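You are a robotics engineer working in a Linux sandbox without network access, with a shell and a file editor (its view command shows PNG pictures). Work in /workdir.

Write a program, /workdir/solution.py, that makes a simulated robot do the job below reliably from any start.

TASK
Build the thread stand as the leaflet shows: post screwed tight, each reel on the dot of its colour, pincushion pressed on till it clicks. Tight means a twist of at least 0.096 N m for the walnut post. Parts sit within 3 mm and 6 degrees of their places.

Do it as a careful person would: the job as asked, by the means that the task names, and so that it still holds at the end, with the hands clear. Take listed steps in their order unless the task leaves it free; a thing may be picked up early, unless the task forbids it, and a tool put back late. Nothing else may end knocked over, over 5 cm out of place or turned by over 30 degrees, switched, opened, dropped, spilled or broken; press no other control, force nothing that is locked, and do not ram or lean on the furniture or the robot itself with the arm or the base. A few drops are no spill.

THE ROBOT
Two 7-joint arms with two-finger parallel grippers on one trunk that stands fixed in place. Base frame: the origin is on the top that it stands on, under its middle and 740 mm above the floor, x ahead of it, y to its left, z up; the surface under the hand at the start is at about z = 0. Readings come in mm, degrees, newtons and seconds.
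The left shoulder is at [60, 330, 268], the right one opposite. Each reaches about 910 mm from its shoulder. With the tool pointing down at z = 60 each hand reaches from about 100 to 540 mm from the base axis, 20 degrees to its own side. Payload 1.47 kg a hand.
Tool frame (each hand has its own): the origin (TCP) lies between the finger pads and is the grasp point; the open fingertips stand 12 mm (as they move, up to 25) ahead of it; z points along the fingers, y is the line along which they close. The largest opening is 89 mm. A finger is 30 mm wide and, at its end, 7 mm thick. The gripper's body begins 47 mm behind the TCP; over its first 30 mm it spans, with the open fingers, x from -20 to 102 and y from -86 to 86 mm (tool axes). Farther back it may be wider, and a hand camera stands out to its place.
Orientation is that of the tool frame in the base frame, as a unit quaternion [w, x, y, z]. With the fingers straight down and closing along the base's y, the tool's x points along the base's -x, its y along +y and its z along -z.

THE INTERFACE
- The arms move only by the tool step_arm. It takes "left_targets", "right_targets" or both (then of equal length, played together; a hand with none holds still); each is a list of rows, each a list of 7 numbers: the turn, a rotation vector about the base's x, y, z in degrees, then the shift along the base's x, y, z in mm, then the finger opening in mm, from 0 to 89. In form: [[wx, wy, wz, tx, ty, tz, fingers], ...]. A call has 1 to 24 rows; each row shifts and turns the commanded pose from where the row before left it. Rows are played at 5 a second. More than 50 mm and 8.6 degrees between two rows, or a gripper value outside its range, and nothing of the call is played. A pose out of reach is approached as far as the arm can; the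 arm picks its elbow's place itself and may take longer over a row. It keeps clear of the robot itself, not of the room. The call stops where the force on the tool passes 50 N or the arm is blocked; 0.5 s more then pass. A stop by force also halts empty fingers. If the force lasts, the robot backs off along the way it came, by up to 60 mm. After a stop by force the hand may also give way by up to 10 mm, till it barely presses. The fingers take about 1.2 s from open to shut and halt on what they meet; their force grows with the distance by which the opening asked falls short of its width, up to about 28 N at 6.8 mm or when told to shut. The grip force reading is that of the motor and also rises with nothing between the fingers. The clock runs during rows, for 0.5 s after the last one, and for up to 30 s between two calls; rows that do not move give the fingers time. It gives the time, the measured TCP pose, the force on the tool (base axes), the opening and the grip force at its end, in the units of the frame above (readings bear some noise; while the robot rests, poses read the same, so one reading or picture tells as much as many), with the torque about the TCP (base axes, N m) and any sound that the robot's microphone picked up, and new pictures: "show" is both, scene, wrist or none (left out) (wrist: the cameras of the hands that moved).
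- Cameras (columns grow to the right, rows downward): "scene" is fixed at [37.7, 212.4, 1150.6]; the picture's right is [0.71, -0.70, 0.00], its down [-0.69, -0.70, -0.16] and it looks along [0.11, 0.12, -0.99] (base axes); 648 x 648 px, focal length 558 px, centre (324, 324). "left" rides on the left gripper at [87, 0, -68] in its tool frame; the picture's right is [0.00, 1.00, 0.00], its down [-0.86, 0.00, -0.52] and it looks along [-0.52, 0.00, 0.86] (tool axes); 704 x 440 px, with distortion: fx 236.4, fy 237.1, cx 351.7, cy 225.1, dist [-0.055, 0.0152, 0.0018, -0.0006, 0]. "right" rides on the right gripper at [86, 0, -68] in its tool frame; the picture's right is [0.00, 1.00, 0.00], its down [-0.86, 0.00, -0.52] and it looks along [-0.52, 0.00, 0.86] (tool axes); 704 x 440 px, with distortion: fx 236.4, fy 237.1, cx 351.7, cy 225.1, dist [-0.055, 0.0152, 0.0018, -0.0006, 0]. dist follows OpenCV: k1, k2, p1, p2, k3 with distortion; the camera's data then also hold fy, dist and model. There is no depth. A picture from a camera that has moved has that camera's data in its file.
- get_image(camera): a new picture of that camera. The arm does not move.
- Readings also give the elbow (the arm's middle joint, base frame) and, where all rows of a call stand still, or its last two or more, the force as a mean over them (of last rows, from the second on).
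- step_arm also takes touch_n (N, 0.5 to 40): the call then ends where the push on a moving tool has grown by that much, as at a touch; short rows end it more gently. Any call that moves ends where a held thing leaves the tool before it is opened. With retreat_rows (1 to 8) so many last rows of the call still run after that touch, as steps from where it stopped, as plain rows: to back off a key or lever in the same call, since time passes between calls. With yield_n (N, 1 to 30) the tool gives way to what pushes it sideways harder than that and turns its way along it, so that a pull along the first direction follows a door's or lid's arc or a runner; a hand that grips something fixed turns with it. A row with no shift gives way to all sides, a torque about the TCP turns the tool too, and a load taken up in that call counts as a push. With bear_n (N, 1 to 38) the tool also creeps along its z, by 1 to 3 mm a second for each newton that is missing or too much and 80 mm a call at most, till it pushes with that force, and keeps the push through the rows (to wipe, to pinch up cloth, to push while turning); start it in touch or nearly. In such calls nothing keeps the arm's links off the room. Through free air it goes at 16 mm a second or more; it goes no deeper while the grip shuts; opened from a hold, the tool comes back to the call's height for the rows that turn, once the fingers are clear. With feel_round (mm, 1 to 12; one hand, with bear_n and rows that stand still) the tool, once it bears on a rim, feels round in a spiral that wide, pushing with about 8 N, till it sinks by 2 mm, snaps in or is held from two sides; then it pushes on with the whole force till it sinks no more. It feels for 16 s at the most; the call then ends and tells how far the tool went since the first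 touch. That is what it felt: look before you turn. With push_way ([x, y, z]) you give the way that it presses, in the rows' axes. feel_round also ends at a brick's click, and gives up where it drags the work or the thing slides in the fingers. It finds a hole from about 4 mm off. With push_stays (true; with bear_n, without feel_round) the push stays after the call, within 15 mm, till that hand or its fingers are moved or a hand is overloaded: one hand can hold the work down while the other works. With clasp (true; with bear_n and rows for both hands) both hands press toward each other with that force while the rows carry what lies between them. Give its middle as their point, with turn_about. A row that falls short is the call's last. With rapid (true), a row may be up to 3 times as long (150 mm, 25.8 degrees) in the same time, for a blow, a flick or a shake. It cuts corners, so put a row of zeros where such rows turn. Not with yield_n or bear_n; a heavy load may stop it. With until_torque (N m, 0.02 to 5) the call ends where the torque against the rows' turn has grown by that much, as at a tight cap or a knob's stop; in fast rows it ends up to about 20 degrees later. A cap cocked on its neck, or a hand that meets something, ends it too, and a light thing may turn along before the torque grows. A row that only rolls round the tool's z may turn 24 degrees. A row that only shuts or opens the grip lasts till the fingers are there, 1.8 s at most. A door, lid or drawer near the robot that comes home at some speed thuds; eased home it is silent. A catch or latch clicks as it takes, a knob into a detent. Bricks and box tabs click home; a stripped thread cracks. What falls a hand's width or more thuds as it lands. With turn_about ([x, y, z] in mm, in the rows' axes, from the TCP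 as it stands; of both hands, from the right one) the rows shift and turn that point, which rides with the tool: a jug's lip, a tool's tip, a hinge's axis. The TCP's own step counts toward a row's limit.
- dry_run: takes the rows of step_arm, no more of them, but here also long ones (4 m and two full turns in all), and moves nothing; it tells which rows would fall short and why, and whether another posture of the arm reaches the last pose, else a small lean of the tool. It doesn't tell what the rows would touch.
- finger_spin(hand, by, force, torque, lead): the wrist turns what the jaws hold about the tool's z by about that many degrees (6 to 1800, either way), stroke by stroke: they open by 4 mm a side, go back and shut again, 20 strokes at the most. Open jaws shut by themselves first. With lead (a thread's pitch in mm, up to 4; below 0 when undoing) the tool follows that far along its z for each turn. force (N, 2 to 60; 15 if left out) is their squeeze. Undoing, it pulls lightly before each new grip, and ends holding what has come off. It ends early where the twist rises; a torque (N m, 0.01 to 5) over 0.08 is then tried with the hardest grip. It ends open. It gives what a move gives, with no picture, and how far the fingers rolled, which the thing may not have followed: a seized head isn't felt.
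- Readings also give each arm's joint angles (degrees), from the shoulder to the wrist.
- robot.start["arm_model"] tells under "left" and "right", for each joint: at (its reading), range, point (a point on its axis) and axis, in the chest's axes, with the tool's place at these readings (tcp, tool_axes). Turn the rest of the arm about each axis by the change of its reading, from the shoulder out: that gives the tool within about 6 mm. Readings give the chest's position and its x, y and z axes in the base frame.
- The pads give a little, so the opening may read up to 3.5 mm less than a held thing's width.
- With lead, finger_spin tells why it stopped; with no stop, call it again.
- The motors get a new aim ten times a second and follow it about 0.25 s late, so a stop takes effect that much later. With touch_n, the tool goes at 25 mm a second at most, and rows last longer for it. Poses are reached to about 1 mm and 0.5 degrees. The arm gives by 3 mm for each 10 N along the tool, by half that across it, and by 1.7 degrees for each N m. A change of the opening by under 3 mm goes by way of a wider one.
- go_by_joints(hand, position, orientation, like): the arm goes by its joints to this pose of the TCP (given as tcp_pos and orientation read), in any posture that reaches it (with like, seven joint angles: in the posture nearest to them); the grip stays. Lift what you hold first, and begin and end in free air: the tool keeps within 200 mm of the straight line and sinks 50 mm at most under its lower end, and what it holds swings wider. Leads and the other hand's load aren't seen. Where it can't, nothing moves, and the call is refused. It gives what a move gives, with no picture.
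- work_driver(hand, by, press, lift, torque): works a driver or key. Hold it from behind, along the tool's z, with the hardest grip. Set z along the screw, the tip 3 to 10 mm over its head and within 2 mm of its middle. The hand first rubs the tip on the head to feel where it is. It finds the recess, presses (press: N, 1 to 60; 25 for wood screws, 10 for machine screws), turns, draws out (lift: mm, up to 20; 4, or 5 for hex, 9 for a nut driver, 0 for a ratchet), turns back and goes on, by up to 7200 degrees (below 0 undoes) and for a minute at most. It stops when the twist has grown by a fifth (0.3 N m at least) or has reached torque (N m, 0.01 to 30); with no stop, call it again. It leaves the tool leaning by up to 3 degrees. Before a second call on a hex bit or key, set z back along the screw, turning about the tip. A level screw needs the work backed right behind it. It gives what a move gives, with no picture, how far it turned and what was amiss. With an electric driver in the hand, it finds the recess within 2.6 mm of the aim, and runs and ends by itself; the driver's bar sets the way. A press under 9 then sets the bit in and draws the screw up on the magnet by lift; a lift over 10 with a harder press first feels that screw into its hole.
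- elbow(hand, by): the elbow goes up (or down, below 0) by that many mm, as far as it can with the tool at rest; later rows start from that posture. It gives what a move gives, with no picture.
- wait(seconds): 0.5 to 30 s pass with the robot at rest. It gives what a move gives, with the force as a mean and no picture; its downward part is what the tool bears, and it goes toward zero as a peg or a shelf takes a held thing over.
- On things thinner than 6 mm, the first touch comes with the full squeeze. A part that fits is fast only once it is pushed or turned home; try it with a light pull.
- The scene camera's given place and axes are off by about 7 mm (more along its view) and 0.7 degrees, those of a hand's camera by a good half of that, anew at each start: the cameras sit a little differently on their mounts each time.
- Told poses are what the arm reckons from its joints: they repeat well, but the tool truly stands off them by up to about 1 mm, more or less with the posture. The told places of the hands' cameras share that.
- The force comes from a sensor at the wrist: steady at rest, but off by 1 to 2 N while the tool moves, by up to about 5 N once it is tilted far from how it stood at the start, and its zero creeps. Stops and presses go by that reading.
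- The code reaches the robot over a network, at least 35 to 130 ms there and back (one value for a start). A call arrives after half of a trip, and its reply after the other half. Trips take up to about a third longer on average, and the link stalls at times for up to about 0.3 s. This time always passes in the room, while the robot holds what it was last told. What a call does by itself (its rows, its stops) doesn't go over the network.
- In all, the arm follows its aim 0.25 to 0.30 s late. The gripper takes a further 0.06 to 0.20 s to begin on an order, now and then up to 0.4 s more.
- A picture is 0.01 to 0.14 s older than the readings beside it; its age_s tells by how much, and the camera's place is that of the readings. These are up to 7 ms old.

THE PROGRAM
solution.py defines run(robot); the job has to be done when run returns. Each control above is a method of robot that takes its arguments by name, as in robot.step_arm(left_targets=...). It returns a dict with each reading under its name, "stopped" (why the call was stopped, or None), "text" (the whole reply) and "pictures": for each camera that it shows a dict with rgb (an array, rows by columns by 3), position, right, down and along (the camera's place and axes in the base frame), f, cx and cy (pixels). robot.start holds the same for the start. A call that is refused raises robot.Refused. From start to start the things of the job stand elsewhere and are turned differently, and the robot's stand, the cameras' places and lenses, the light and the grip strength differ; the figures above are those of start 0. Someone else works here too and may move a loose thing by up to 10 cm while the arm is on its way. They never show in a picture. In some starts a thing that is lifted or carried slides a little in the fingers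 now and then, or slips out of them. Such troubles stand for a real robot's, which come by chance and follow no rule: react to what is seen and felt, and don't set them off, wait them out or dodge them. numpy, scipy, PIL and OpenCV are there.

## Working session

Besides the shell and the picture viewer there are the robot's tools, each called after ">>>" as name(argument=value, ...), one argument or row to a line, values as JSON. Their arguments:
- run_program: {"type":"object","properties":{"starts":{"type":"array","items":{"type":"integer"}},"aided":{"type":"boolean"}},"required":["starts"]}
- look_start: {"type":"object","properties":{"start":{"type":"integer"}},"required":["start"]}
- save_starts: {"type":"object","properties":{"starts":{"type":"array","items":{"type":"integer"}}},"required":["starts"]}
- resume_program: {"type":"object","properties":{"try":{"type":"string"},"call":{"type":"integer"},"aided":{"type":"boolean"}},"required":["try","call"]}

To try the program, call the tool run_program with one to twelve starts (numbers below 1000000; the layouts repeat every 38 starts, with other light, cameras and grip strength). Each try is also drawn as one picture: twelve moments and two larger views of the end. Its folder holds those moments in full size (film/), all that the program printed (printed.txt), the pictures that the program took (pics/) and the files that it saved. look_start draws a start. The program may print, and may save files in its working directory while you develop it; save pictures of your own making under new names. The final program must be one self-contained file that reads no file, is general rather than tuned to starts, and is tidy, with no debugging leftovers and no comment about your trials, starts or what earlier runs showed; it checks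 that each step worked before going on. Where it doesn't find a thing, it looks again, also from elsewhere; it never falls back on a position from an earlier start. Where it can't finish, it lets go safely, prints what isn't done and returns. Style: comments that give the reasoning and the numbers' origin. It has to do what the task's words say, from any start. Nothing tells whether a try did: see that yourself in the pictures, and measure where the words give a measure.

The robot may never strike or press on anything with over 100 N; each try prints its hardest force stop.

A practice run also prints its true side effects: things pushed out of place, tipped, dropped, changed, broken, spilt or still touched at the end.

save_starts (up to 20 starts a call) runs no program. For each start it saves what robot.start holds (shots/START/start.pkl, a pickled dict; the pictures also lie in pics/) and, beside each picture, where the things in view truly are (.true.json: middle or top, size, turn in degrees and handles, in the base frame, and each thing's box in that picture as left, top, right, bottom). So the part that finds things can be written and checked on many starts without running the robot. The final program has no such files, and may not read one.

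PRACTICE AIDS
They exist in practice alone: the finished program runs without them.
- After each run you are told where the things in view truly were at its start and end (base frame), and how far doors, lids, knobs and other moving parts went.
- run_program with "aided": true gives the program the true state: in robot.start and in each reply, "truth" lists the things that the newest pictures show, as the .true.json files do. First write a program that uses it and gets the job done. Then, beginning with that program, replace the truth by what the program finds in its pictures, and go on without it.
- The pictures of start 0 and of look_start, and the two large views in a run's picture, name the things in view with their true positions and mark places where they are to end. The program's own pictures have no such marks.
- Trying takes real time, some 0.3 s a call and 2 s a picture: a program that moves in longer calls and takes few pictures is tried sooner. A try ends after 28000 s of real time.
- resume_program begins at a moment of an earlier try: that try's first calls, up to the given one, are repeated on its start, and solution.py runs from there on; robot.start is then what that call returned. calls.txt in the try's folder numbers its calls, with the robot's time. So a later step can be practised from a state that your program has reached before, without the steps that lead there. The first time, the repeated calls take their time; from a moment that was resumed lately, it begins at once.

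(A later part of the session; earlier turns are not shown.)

View /tmp/a.png

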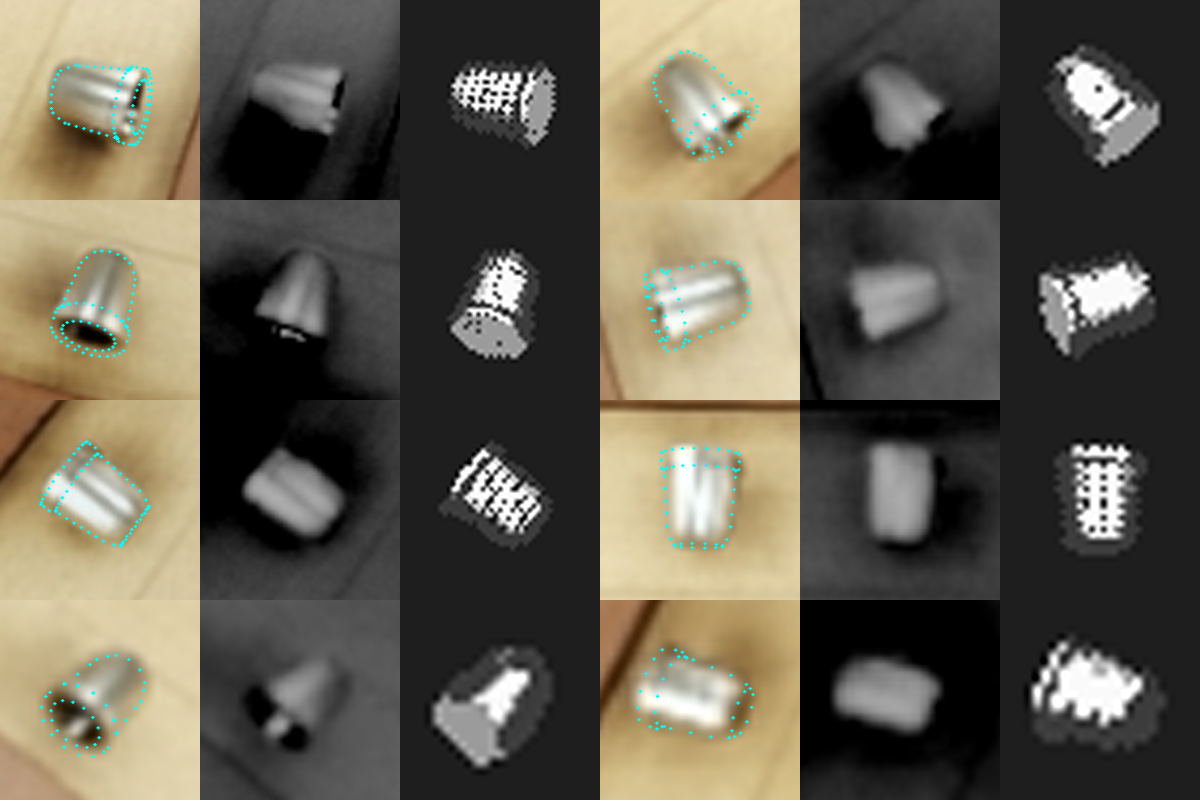

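```bash
cd /workdir; ls; wc -l src/*.py; cat build.sh; cat src/a_base.py src/b_shapes.py
```

```text
build.sh
dev
pics
runs
shots
solution.py
src
start0
   134 src/a_base.py
   162 src/b_shapes.py
   201 src/c_view.py
   159 src/d_arm.py
   385 src/e_bench.py
   205 src/f_sight.py
   284 src/g_lookout.py
   394 src/h_job.py
  1924 total
#!/bin/bash
# ./build.sh -> development build with log; ./build.sh final -> without the #DEV lines
cd /workdir
if [ "$1" = final ]; then cat src/*.py | grep -v '#DEV$' > solution.py; else cat src/*.py dev/wrap.py "$@" > solution.py; fi
python -m py_compile solution.py && wc -l solution.py; rm -rf __pycache__
import contextlib
import functools
import itertools
from collections import namedtuple

import cv2
import numpy as np
from scipy import ndimage
from scipy.spatial import cKDTree
from scipy.spatial.distance import cdist
from scipy.spatial.transform import Rotation

UP = np.array([0.0, 0.0, 1.0])


class Setback(Exception):
    """A step did not work out; the caller looks again and makes a new attempt."""


class Impasse(Exception):
    """More attempts would not help."""


# ---------------------------------------------------------------- geometry

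def unit(v):
    return v / np.maximum(np.linalg.norm(v, axis=-1, keepdims=True), 1e-9)


def wrap(angle, period=360.0):
    return (angle + period / 2) % period - period / 2


def heading(angle):
    """The level unit vector at this angle from the base's x."""
    return np.array([np.cos(np.radians(angle)), np.sin(np.radians(angle)), 0.0])


def bearing(v):
    return float(np.degrees(np.arctan2(v[1], v[0])))


def spread(a, b):
    """The level distance between two points."""
    return float(np.hypot(a[0] - b[0], a[1] - b[1]))


def scattered(points, apart):
    """The points, less those that are too near an earlier one."""
    kept = []
    for point in points:
        if all(spread(point, other) > apart for other in kept):
            kept.append(point)
    return kept


def angle_between(a, b):
    return float(np.degrees(np.arccos(np.clip(unit(a) @ unit(b), -1, 1))))


def turn(rotvec):
    return Rotation.from_rotvec(rotvec, degrees=True).as_matrix()


def rotvec(matrix):
    return Rotation.from_matrix(matrix).as_rotvec(degrees=True)


def swing(start, end):
    """The least turn that takes one direction into another."""
    return turn(unit(np.cross(start, end)) * angle_between(start, end))


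@functools.lru_cache(maxsize=4096)
def tool_axes(azimuth, tilt=0.0):
    """A tool that points down with its camera towards `azimuth`, then leans about the line
    on which the fingers close: a positive tilt lifts the camera's side."""
    x = heading(azimuth)
    return np.column_stack([x, np.cross(-UP, x), -UP]) @ turn([0, tilt, 0])


class Pose(namedtuple("Pose", "p R")):
    """Place and axes of a tool or of a part."""

    def shifted(self, by):
        return Pose(self.p + by, self.R)

    def raised(self, by):
        return Pose(self.p + by * UP, self.R)

    def turned(self, matrix, about):
        return Pose(about + matrix @ (self.p - about), matrix @ self.R)

    def outward(self, local):
        return np.asarray(local) @ self.R.T + self.p

    def inward(self, points):
        return (np.asarray(points) - self.p) @ self.R

    def carrying(self, other):
        return Pose(self.outward(other.p), self.R @ other.R)

    def inverse(self):
        return Pose(-self.R.T @ self.p, self.R.T)

    @property
    def axis(self):
        return self.R[:, 2]

    @property
    def azimuth(self):
        return bearing(self.R[:, 1]) + 90

    @property
    def tilt(self):
        return float(np.degrees(np.arctan2(self.R[2, 0], -self.R[2, 2])))


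def tool_pose(p, azimuth, tilt=0.0):
    return Pose(np.array(p, float), tool_axes(azimuth, tilt))


def between(a, b, step=45.0):
    """Poses on the straight way from a (left out) to b, within the limits of a row."""
    change = rotvec(b.R @ a.R.T)
    n = int(np.ceil(max(1, np.linalg.norm(b.p - a.p) / step, np.linalg.norm(change) / 8)))
    return [Pose(a.p + (b.p - a.p) * k / n, turn(change * k / n) @ a.R) for k in range(1, n + 1)]


def through(corners):
    """The same for a way that has corners."""
    return [pose for a, b in zip(corners, corners[1:]) if not np.allclose(np.c_[a], np.c_[b])
            for pose in between(a, b, 48)]


# ---------------------------------------------------------------- the parts and the hand

class Lathe:
    """A turned solid. Its profile runs from the bottom up as (radius, height) pairs; a third
    entry marks a ring where the surface or its colour breaks, so that it always shows."""

    def __init__(self, profile, at=(0.0, 0.0)):
        self.r, self.z = np.array([q[:2] for q in profile], float).T
        self.marked = [len(q) > 2 for q in profile]
        self.at = np.array([*at, 0.0])

    def cones(self, inset):
        """Its solid stretches, shrunk by `inset`: rows of x, y, bottom, top, radius at the bottom, slope."""
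        return [(*self.at[:2], z0 + inset, z1 - inset, r0 + (r1 - r0) * inset / (z1 - z0) - inset, (r1 - r0) / (z1 - z0))
                for r0, r1, z0, z1 in zip(self.r, self.r[1:], self.z, self.z[1:]) if z1 - z0 > 3 * inset]

    def outline(self, eye, spacing):
        """Points and directions of the rings and flanks that show as edges from `eye`."""
        eye = eye - self.at
        reach, toward = np.hypot(eye[0], eye[1]), np.arctan2(eye[1], eye[0])
        r, z = np.r_[0, self.r, 0], np.r_[self.z[0], self.z, self.z[-1]]
        dr, dz = np.diff(r), np.diff(z)
        points, ways = [], []
        for k in range(1, len(r) - 1):
            count = max(10, int(2 * np.pi * r[k] / spacing))
            phi = (np.arange(count) + 0.5) * 2 * np.pi / count
            below, above = [(reach * np.cos(phi) - r[k]) * dz[j] > (eye[2] - z[k]) * dr[j] for j in (k - 1, k)]
            phi = toward + phi[(below | above) if self.marked[k - 1] else (below ^ above)]
            points.append(np.c_[r[k] * np.cos(phi), r[k] * np.sin(phi), 0 * phi + z[k]])
            ways.append(np.c_[-np.sin(phi), np.cos(phi), 0 * phi])
            if dz[k] < 1.5:
                continue
            graze = (r[k] + dr[k] / dz[k] * (eye[2] - z[k])) / max(reach, 1e-6)
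            if abs(graze) < 0.97:
                count = max(1, int(dz[k] * np.hypot(reach, 1) / np.linalg.norm(eye) / spacing + 0.5))
                share = (np.arange(count)[:, None] + 0.5) / count
                for phi in toward + np.arccos(graze) * np.array([-1, 1]):
                    out = np.array([np.cos(phi), np.sin(phi), 0])
                    points.append(r[k] * out + z[k] * UP + share * (dr[k] * out + dz[k] * UP))
                    ways.append(np.tile(unit(dr[k] * out + dz[k] * UP), (count, 1)))
        return np.vstack(points) + self.at, np.vstack(ways)

    def skin(self, spacing):
        """Points all over its sides and its top."""
        heights = np.unique(np.r_[self.z, np.arange(self.z[0], self.z[-1], 1.5 * spacing)])
        rings = [(np.interp(z, self.z, self.r), z) for z in heights]
        rings += [(r, self.z[-1]) for r in np.arange(0.1, self.r[-1], 2 * spacing)]
        return self.at + np.array([r * heading(a) + z * UP for r, z in rings
                                   for a in np.linspace(0, 360, int(2 * np.pi * r / spacing) + 5)[1:]])


class Bore:
    """The mouth of a hole in a flat face; `facing` is +1 on a top and -1 on an underside."""

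    def __init__(self, radius, z, facing):
        self.radius, self.z, self.facing = radius, z, facing

    def outline(self, eye, spacing):
        count = max(14, int(2 * np.pi * self.radius / spacing)) if (eye[2] - self.z) * self.facing > 15 else 0
        phi = np.arange(count) * 2 * np.pi / max(count, 1)
        return (np.c_[self.radius * np.cos(phi), self.radius * np.sin(phi), 0 * phi + self.z],
                np.c_[-np.sin(phi), np.cos(phi), 0 * phi])


class Shape:
    """A part's form. Its origin is the middle of its underside, and its z is its axis."""

    def __init__(self, solids, bores=()):
        self.solids, self.bores = solids, list(bores)
        self.skin = np.vstack([solid.skin(6) for solid in solids])
        self.cones = np.array([cone for solid in solids for cone in solid.cones(0.25)]).T
        self.height = max(solid.z[-1] for solid in solids)
        self.radius = max(solid.r.max() for solid in solids)

    def middle(self, pose):
        return pose.outward([0, 0, self.height / 2])

    def bottom(self, pose):
        return pose.p[2] + (self.skin @ pose.R[2]).min()

    def resting(self, at, level, axes):
        """The pose with these axes in which its middle is over `at` and it rests on the level."""
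        pose = Pose(np.r_[at[:2], 0] - axes[:, 2] * self.height / 2, axes)
        return pose.raised(level - self.bottom(pose))

    def contains(self, points):
        x, y, bottom, top, radius, slope = self.cones
        px, py, pz = points.T[..., None]
        return ((pz > bottom) & (pz < top) & (np.hypot(px - x, py - y) < radius + slope * (pz - bottom))).any(axis=1)

    def covers(self, points, eye):
        """Which of the points this shape hides from the eye (all in the shape's frame)."""
        x, y, bottom, top, radius, slope = self.cones
        (px, py, pz), (wx, wy, wz) = points.T[..., None], (eye - points + 1e-6).T[..., None]
        first, last = np.sort([(bottom - pz) / wz, (top - pz) / wz], axis=0).clip(0, 1)
        # Along the line of sight, the squared distance from the axis less the squared radius is a parabola.
        px, py, radius, growth = px - x, py - y, radius + slope * (pz - bottom), slope * wz
        a, b, c = wx ** 2 + wy ** 2 - growth ** 2, px * wx + py * wy - radius * growth, px ** 2 + py ** 2 - radius ** 2
        at = np.array([first, last, np.clip(-b / np.maximum(a, 1e-6), first, last)])
        return ((first < last) & (((a * at + 2 * b) * at + c).min(axis=0) < 0)).any(axis=1)

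    def outline(self, eye, spacing):
        points, ways = map(np.vstack, zip(*[q.outline(eye, spacing) for q in self.solids + self.bores]))
        shown = ~self.covers(points, eye)
        return points[shown], ways[shown]


# The parts' sizes in mm, as the hands' cameras measure them.
EDGE = "edge"
FOOT_TOP, BOSS_TOP, STUD_TOP, PEG_CIRCLE, PEG_TOP, DOT_RADIUS = 16.0, 21.5, 33.0, 48.2, 64.8, 20.75
SHOULDER, SPIGOT_TOP = 75.0, 112.0          # of the post, from its bottom
STUB_CIRCLE, TIER_TOP, STUB_TOP = 41.2, 7.0, 21.3
# The dots' bearings in the foot's frame, whose x runs from blue to green as in the leaflet's
# view from above. The thimbles stand on that x too.
DOTS = {"green": 45.0, "blue": 135.0, "red": 225.0, "yellow": 315.0}
PEGS = {colour: PEG_CIRCLE * heading(angle) for colour, angle in DOTS.items()}
STUBS = [STUB_CIRCLE * heading(0), STUB_CIRCLE * heading(180)]

FOOT = Shape([Lathe([(76, 0), (76, 11.4), (72.6, FOOT_TOP, EDGE)]),
              Lathe([(12.8, FOOT_TOP), (12.8, BOSS_TOP, EDGE)]), Lathe([(3.6, BOSS_TOP), (3.6, STUD_TOP)])]
             + [Lathe([(DOT_RADIUS, FOOT_TOP), (DOT_RADIUS, FOOT_TOP + 0.2, EDGE)], at[:2]) for at in PEGS.values()]
             + [Lathe([(2.6, FOOT_TOP), (2.6, PEG_TOP)], at[:2]) for at in PEGS.values()])
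POST = Shape([Lathe([(11.9, 0), (11.9, 13, EDGE), (9.9, 13.1, EDGE), (8.3, 58.5), (11.4, 72), (11.4, SHOULDER, EDGE),
                     (4.8, SHOULDER + 0.1), (4.8, SPIGOT_TOP, EDGE)])])
REEL = Shape([Lathe([(16.1, 0), (16.1, 4, EDGE), (14.5, 4.1, EDGE), (14.5, 37.9, EDGE), (16.1, 38, EDGE), (16.1, 42, EDGE)])],
             [Bore(3.2, 42, 1), Bore(3.2, 0, -1)])
TIER = Shape([Lathe([(56.3, 0), (56.3, TIER_TOP, EDGE)]), Lathe([(12, TIER_TOP, EDGE), (12, 25, EDGE)])]
             + [Lathe([(5.8, TIER_TOP, EDGE), (5.8, STUB_TOP - 2), (4.3, STUB_TOP)], at[:2]) for at in STUBS],
             [Bore(5.2, 25, 1)])
THIMBLE = Shape([Lathe([(9.5, 0), (9.5, 3.3), (8.7, 3.9, EDGE), (7.4, 18.5), (5.9, 21.5, EDGE)])], [Bore(6.8, 0, -1)])
CUSHION = Shape([Lathe([(11.8, 0), (11.8, 14), (13.5, 14.1), (19.9, 20), (22.2, 26), (22.3, 32), (20.1, 38), (15.6, 42),
                        (8.5, 44)])])


def fingertip(opening):
    """The fingers swing on links of 55 mm, which takes their tips from 12 to 25 mm ahead of the TCP."""
    return np.sqrt(55 ** 2 - (opening / 2 - 9) ** 2) - 30


@functools.lru_cache
def hand_boxes(opening):
    """The hand as boxes (low corner, high corner) in the tool's frame: the fingers with their
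    links, the body, and last the camera on its bracket."""
    half, tip = opening / 2, fingertip(opening)
    finger = [((-15, half, tip - 22), (15, half + 7.5, tip)),
              ((-15, half, tip - 48), (15, half + 14, tip - 22)),
              ((-17, half + 4, tip - 68), (17, half + 30, tip - 42)),
              ((-21, 0, -77), (21, 0.65 * half + 57, -47))]
    mirrored = [((lo[0], -hi[1], lo[2]), (hi[0], -lo[1], hi[2])) for lo, hi in finger]
    body = [((-38, -55, -150), (38, 55, -77)), ((-46, -46, -290), (46, 46, -150))]
    camera = [((20, -22, -135), (103, 22, -47))]
    return np.array(finger + mirrored + body + camera, float)


def lowest_corner(tool, boxes):
    return tool.p[2] + (boxes * tool.R[2]).min(axis=1).sum(axis=1).min()


def hand_bottom(tool, opening):
    return lowest_corner(tool, hand_boxes(opening))
```

```bash
cd /workdir; cat src/c_view.py src/d_arm.py
```

```text
# ---------------------------------------------------------------- pictures

def sample(image, pixels):
    """The image's values at these (column, row) places, interpolated; 0 outside."""
    flat = np.asarray(pixels, np.float32).reshape(-1, 2)
    padded = np.pad(flat, ((0, -len(flat) % 1024 + 1024), (0, 0))).reshape(-1, 1024, 2)
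    values = cv2.remap(image, padded, None, cv2.INTER_LINEAR).reshape(-1, *image.shape[2:])
    return values[:len(flat)].reshape(*np.shape(pixels)[:-1], *image.shape[2:])


class View:
    """A picture of a hand's camera, with all that is needed to measure in it."""

    def __init__(self, picture, arm):
        self.arm, self.tool, self.opening = arm, arm.pose, arm.width
        self.rgb = picture["rgb"]
        axes = np.column_stack([picture[name] for name in ("right", "down", "along")])
        self.given = Pose(np.array(picture["position"], float), Rotation.from_matrix(axes).as_matrix())
        self.focal = np.array([picture["f"], picture.get("fy", picture["f"])])
        self.centre = np.array([picture["cx"], picture["cy"]])
        self.dist = np.array(picture.get("dist", np.zeros(5)), float)
        self.covering = []      # (shape, pose) of the known things that may hide others
        self.kept = {}

    @property
    def camera(self):
        return self.given.carrying(self.arm.lens)

    def pixels(self, local):
        """Projects points of the camera's frame; those outside its field land far off."""
        k1, k2, p1, p2, k3 = self.dist
        depth = np.maximum(local[..., 2], 1e-3)
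        x, y = np.clip(local[..., 0] / depth, -2.5, 2.5), np.clip(local[..., 1] / depth, -2.5, 2.5)
        r2 = x * x + y * y
        radial = 1 + r2 * (k1 + r2 * (k2 + r2 * k3))
        bent = np.stack([x * radial + 2 * p1 * x * y + p2 * (r2 + 2 * x * x),
                         y * radial + 2 * p2 * x * y + p1 * (r2 + 2 * y * y)], axis=-1)
        return bent * self.focal + self.centre

    def project(self, points):
        return self.pixels(self.camera.inward(points))

    def rays(self, pixels):
        """Directions, in the base frame, of the rays through these pixels."""
        matrix = np.array([[self.focal[0], 0, self.centre[0]], [0, self.focal[1], self.centre[1]], [0, 0, 1]])
        flat = cv2.undistortPoints(np.reshape(pixels, (-1, 1, 2)).astype(float), matrix, self.dist)[:, 0]
        return unit(np.c_[flat, np.ones(len(flat))] @ self.camera.R.T)

    def behind_hand(self, points, margin):
        """Which points the hand's own fingers and body hide, taken `margin` mm fatter."""
        eye = self.tool.inward(self.camera.p)
        boxes = hand_boxes(round(self.opening))[:9]
        way = self.tool.inward(points)[:, None] - eye + 1e-9
        one, other = (boxes[:, 0] - margin - eye) / way, (boxes[:, 1] + margin - eye) / way
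        enters, leaves = np.minimum(one, other).max(axis=2), np.maximum(one, other).min(axis=2)
        return ((enters < leaves) & (enters > 0) & (enters < 1)).any(axis=1)

    def behind_things(self, points):
        """Which points of a part the known things near it hide."""
        hidden = np.zeros(len(points), bool)
        for shape, pose in self.covering:
            if len(points) and spread(pose.p, points.mean(axis=0)) < 130:
                hidden |= shape.covers(pose.inward(points), pose.inward(self.camera.p))
        return hidden

    def behind_pillars(self, points):
        """Which points the arms' columns or the mast hide, or are inside them."""
        way = (self.camera.p - points)[..., :2]
        hidden = False
        for pillar in self.arm.pillars:
            offset = pillar.at[:2] - points[..., :2]
            share = ((offset * way).sum(axis=-1) / ((way ** 2).sum(axis=-1) + 1e-6)).clip(0, 1)
            hidden |= np.linalg.norm(offset - share[..., None] * way, axis=-1) < pillar.r[0] - 8
        return hidden

    def inside(self, pixels, border=4):
        size = np.array(self.rgb.shape[1::-1])
        return ((pixels > border) & (pixels < size - 1 - border)).all(axis=-1)

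    def remember(self, key, make):
        if key not in self.kept:
            self.kept[key] = make()

    @property
    def clear(self):
        """1 where the picture shows the room and not the hand."""
        def make():
            rows, columns = np.mgrid[2:self.rgb.shape[0]:4, 2:self.rgb.shape[1]:4]
            far = self.camera.p + 400 * self.rays(np.stack([columns, rows], axis=-1))
            hidden = self.behind_hand(far, 2.5).reshape(rows.shape)
            return cv2.resize((~hidden).astype(np.uint8), self.rgb.shape[1::-1], interpolation=cv2.INTER_NEAREST)
        return self.remember("clear", make)

    def shows(self, points):
        pixels = self.project(points)
        return self.inside(pixels) & (sample(self.clear, pixels) > 0) & ~self.behind_pillars(points)

    @property
    def tones(self):
        """Lightness, redness and blueness as logarithms of ratios, so that exposure and colour
        cast only add a constant; the table's own tone is taken off, which removes that."""
        def make():
            red, green, blue = np.moveaxis(np.log(self.rgb.astype(np.float32) + 12), -1, 0)
            tones = np.dstack([(red + green + blue) / 3, red - green, blue - (red + green) / 2])
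            some = cv2.resize(tones, None, fx=0.125, fy=0.125, interpolation=cv2.INTER_AREA).reshape(-1, 3)
            # Under any light the table is the commonest bright thing of a yellowish hue.
            wood = some[(some[:, 2] < -0.15) & (some[:, 1] < -0.6 * some[:, 2]) & (some[:, 1] > -0.05)
                        & (some[:, 0] > np.log(70))]
            return tones - np.median(wood if len(wood) > 50 else some, axis=0)
        return self.remember("tones", make)

    @property
    def texture(self):
        """How full of edges each neighbourhood is, and how many of them run across the others:
        the latter is high on small things and nil on wood grain and straight rims."""
        def make():
            tones = cv2.GaussianBlur(self.tones * np.float32([1, 2.5, 2]), (0, 0), 1)
            gx, gy = cv2.Scharr(tones, -1, 1, 0) / 32, cv2.Scharr(tones, -1, 0, 1) / 32
            squared = gx * gx + gy * gy
            xx, yy, xy = (cv2.GaussianBlur((a * b).sum(-1) / (squared.sum(-1) + 0.04 ** 2), (0, 0), 4)
                          for a, b in ((gx, gx), (gy, gy), (gx, gy)))
            edges = cv2.GaussianBlur(squared[..., 0] / (squared[..., 0] + 0.06 ** 2), (0, 0), 5)
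            return np.dstack([edges, xx + yy - np.hypot(xx - yy, 2 * xy)])
        return self.remember("texture", make)

    def grain(self, level):
        """How the edges run, at 1 / 2**level of the size: twice the gradient's angle as a vector
        whose length goes to 1 on a clear edge of any contrast."""
        def make():
            tones = self.tones * np.float32([1, 2.5, 2])
            for _ in range(level):
                tones = cv2.pyrDown(tones)
            gx, gy = cv2.Scharr(tones, -1, 1, 0) / 32, cv2.Scharr(tones, -1, 0, 1) / 32
            xx, yy, xy = (gx * gx).sum(-1), (gy * gy).sum(-1), (gx * gy).sum(-1)
            field = np.dstack([xx - yy, 2 * xy]) / (xx + yy + 0.05 ** 2)[..., None]
            return cv2.GaussianBlur(field, (0, 0), 0.6)
        return self.remember(("grain", level), make)

    def trace(self, shape, seen, spacing=3.0):
        """The shape's edges that show, when it has the pose `seen` in the camera's frame: their
        points in the shape's frame, their pixels and their normals. Spacing is in pixels."""
        distance = np.linalg.norm(seen.outward([0, 0, shape.height / 2]))
        points, ways = shape.outline(seen.inverse().p, spacing * distance / self.focal[0])
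        local = seen.outward(points)
        pixels = self.pixels(local)
        world = self.camera.outward(local)
        shown = self.inside(pixels) & ~self.behind_hand(world, 1.0) & ~self.behind_things(world)
        along = unit(self.pixels(seen.outward(points + 0.2 * ways)) - pixels)
        return points[shown], pixels[shown], np.c_[-along[:, 1], along[:, 0]][shown]

    def edges_near(self, pixels, normals, reach):
        """For each pixel, how far along its normal the nearest clear edge lies, and its weight."""
        image = self.remember("colours", lambda: cv2.GaussianBlur(self.rgb.astype(np.float32), (0, 0), 0.6))
        steps = np.arange(-reach - 1.5, reach + 1.6, 0.5)
        across = pixels[:, None] + steps[:, None] * normals[:, None]
        aside = np.c_[-normals[:, 1], normals[:, 0]][:, None]
        colours = sum(sample(image, across + k * aside) for k in (-1, 0, 1)) / 3
        change = (colours[:, 2:] - colours[:, :-2]) / (colours.mean(axis=(1, 2), keepdims=True) + 25)
        grey = change.mean(axis=2, keepdims=True)
        slope = np.sqrt(grey[..., 0] ** 2 + 4 * ((change - grey) ** 2).sum(axis=2))
        before, here, after = slope[:, :-2], slope[:, 1:-1], slope[:, 2:]
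        offsets = steps[2:-2] + 0.25 * (after - before) / np.maximum(2 * here - before - after, 1e-6)
        merit = np.where((here >= before) & (here > after), here / (1 + (steps[2:-2] / reach) ** 2), 0)
        best = (np.arange(len(pixels)), merit.argmax(axis=1))
        strength = np.where(merit[best] > 0, here[best], 0)
        return np.where(strength > 0, offsets[best], 0), strength ** 2 / (strength ** 2 + 0.05 ** 2)


def fit(views, shape, seen_by, spreads, reaches=(4, 2.5, 1.5, 1.5)):
    """Moves a shape until its outline lies on the edges in the views. seen_by(x, view) is its
    pose in a view's camera frame for the unknowns x, which start at 0 and are expected within
    `spreads`. Returns x and the share of the outline that found an edge within a pixel."""
    spreads = np.array(spreads, float)
    x, support = np.zeros(len(spreads)), 0.0
    for reach in reaches:
        marks = []
        for view in views:
            points, pixels, normals = view.trace(shape, seen_by(x, view))
            if len(points) >= 8:
                offsets, weights = view.edges_near(pixels, normals, reach)
                marks.append((view, points, pixels + offsets[:, None] * normals, normals, weights))
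        if not marks:
            return x, 0.0

        def gaps(x):
            return np.concatenate([((view.pixels(seen_by(x, view).outward(points)) - found) * normals).sum(axis=1)
                                   for view, points, found, normals, _ in marks])

        weights = np.concatenate([mark[4] for mark in marks])
        for _ in range(4):
            gap = gaps(x)
            slopes = np.column_stack([(gaps(x + 0.01 * one) - gap) / 0.01 for one in np.eye(len(x))])
            # Edges are good to about half a pixel, but neighbours err together: hence the low trust.
            trust = weights / (1 + (gap / (0.35 * reach)) ** 2)
            x = x - np.linalg.solve(slopes.T @ (trust[:, None] * slopes) + np.diag(spreads ** -2),
                                    slopes.T @ (trust * gap) + x / spreads ** 2)
        support = float(np.mean(weights * (np.abs(gaps(x)) < 1.0)))
    return x, support


# ---------------------------------------------------------------- the arms

# From arm_model: shoulder to elbow, elbow to wrist, and the wrist's offsets to the TCP.
UPPER_ARM, FOREARM, WRIST_ASIDE, WRIST_BEHIND = 297.7, 351.2, 76.0, 246.8
# The elbow's range keeps the wrist 134 to 649 mm from the shoulder; some is held in reserve.
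WRIST_NEAREST, WRIST_FARTHEST = 142.0, 644.0
ROLL_LIMIT = 158.0      # the last joint ends at 175 degrees, and the elbow's drift takes some
WIDE_OPEN = 88.0


class Arm:
    """One arm: its readings, the pose that it was told, and its ways of moving."""

    def __init__(self, robot, side):
        self.robot, self.side = robot, side
        model = robot.start["arm_model"][side]
        self.shoulder = np.add(robot.start["chest position"], model["point"][0])
        self.outward = np.sign(self.shoulder[1])    # the sense in which it swings to its own side
        self.sense = np.sign(model["axis"][0][2])   # whether its first joint counts up or down
        # The arms' columns, the foot of the mast between them, and the mast, which leans back.
        self.pillars = [Lathe([(64, 0), (64, 330)], self.shoulder[:2] * [1, flip]) for flip in (1, -1)]
        self.pillars += [Lathe([(52, 0), (52, 130)]), Lathe([(48, 70), (48, 330)], (-55, 0))]
        self.trail = []                             # the way that it has travelled since it was last high up
        self.clicked = False                        # whether a click was heard as it moved
        self.read(robot.start)
        self.told = self.pose
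        self.opening = min(WIDE_OPEN, self.width)
        self.lens = Pose(np.zeros(3), np.eye(3))    # the camera's true pose in its given one
        self.load = None                            # the part in the fingers
        self.grasp = None                           # and its pose in the tool's frame

    def read(self, reply):
        w, x, y, z = reply[self.side + "_orientation"]
        self.pose = Pose(np.array(reply[self.side + "_tcp_pos"], float),
                         Rotation.from_quat([x, y, z, w]).as_matrix())
        self.width = reply[self.side + "_gripper_width"]
        self.force = np.array(reply.get(self.side + "_mean force", reply[self.side + "_ft_force"]))  #DEV
        self.joints = np.array(reply[self.side + "_joint angles"])
        self.reply = reply  #DEV
        self.stopped = reply["stopped"] or ""
        self.clicked |= any("snap" in line or "click" in line for line in reply["text"].splitlines() if "heard" in line)

    def ask(self, control, **arguments):
        try:
            self.read(getattr(self.robot, control)(**arguments))
        except self.robot.Refused as refusal:
            raise Setback(f"the robot refused {control}: {refusal}") from refusal

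    def radius(self, p):
        return spread(p, self.shoulder)

    def bearing(self, p):
        return bearing(p - self.shoulder)

    def around(self, radius, angle, z):
        """The point at this distance and bearing from the arm's own axis."""
        return self.shoulder * [1, 1, 0] + radius * heading(angle) + z * UP

    def posture(self, pose):
        """Wrist, elbow and last joint's angle with the elbow up, as the arm holds it by itself."""
        flange = pose.p - WRIST_BEHIND * pose.axis
        aside = unit(np.cross(pose.axis, heading(self.bearing(flange) + 90)))
        wrist = flange - WRIST_ASIDE * aside
        span = np.linalg.norm(wrist - self.shoulder)
        line = (wrist - self.shoulder) / span
        along = (UPPER_ARM ** 2 - FOREARM ** 2 + span ** 2) / (2 * span)
        across = np.sqrt(max(UPPER_ARM ** 2 - along ** 2, 0))
        outer = np.cross(line, heading(self.bearing(flange) + 90))
        return wrist, self.shoulder + along * line + across * outer, bearing(aside @ pose.R)

    def strain(self, pose):
        """0 for an easy pose, up to 1 at the end of the arm's ranges, infinite beyond."""
        wrist, _, roll = self.posture(pose)
        span = np.linalg.norm(wrist - self.shoulder)
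        strain = max(0.0, (WRIST_NEAREST + 40 - span) / 40, (span - WRIST_FARTHEST + 30) / 30,
                     (abs(roll) - ROLL_LIMIT + 50) / 50)
        return strain if strain <= 1 else np.inf

    def arc(self, a, b):
        """Poses from a (left out) to b that swing round the arm's own axis, so that neither
        the first nor the last joint has to pass its end."""
        def polar(pose):
            angle = self.bearing(pose.p)
            return np.array([self.radius(pose.p), angle, pose.p[2],
                             wrap(pose.azimuth - angle), pose.tilt])

        def pose_at(share):
            radius, angle, z, roll, tilt = first + share * change
            askew = turn(rotvec(leans[1] @ leans[0].T) * share) @ leans[0]
            return Pose(self.around(radius, angle, z), tool_axes(angle + roll, tilt) @ askew)

        first, change = polar(a), polar(b) - polar(a)
        leans = [tool_axes(pose.azimuth, pose.tilt).T @ pose.R for pose in (a, b)]
        sweep = np.radians(change[1]) * max(self.radius(a.p), self.radius(b.p))
        turning = np.hypot(change[1] + change[3], change[4]) + np.linalg.norm(rotvec(leans[1] @ leans[0].T))
        n = int(np.ceil(max(1, np.linalg.norm([change[0], sweep, change[2]]) / 46, turning / 7.8)))
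        return [pose_at(k / n) for k in range(1, n + 1)]

    def rows(self, poses):
        return [[*map(float, rotvec(b.R @ a.R.T)), *map(float, b.p - a.p), float(self.opening)]
                for a, b in zip([self.told] + poses, poses)]

    def manages(self, poses):
        """Whether the robot itself sees no obstacle in its joints or its body on this way."""
        kept = np.unique(np.linspace(0, len(poses) - 1, 24).round().astype(int))
        rows = self.rows([poses[k] for k in kept])
        try:
            return "short" not in self.robot.dry_run(**{self.side + "_targets": rows})["text"]
        except self.robot.Refused:
            return False

    def play(self, poses, **options):
        """Runs through the poses; tells whether the last one was reached without a stop."""
        for k in range(0, len(poses), 24):
            part = poses[k:k + 24]
            self.ask("step_arm", **{self.side + "_targets": self.rows(part)}, **options)
            miss = self.pose.p - part[-1].p
            if self.stopped or np.linalg.norm(miss) > 4 or np.linalg.norm(rotvec(self.pose.R @ part[-1].R.T)) > 3:
                self.told = self.pose
                return False
            # The joints stick by some tenths of a millimetre, now this way and now that, so the
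            # readings are only blended into what the arm is taken to have been told.
            self.told = Pose(part[-1].p + 0.3 * miss,
                             turn(0.3 * rotvec(self.pose.R @ part[-1].R.T)) @ part[-1].R)
        return True

    def line(self, goal, step=45.0, **options):
        return self.play(between(self.told, goal, step), **options)

    def set_fingers(self, opening):
        self.opening = opening
        told = self.told
        self.play([told])
        if not self.stopped:
            self.told = told

    def call(self, control, **arguments):
        """A control that moves the arm by itself and leaves it told to stay where it is."""
        self.ask(control, hand=self.side, **arguments)
        self.told = self.pose

    def drifted(self, by):
        """The elbow drifts sideways as the tool rolls, and the wrist may flip over after a steep
        tilt; the arm's ranges are then no longer as reckoned."""
        aside = wrap(self.joints[0] * self.sense - self.bearing(self.posture(self.pose)[0]))
        return abs(aside) > by or abs(self.joints[4]) > 45 + by or self.joints[5] < 0

    def straighten(self, pose):
        """Goes to the pose in the plain posture, with the arm in one upright plane, if the robot finds a way."""
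        angle = self.bearing(pose.p)
        plain = [self.sense * angle, -15, 0, 125, 0, 80, -self.sense * wrap(pose.azimuth - angle)]
        x, y, z, w = Rotation.from_matrix(pose.R).as_quat()
        try:
            self.call("go_by_joints", position=pose.p.tolist(), orientation=[w, x, y, z], like=[*map(float, plain)])
        except Setback as setback:
            note("straighten", setback)  #DEV
            return False
        return True
```

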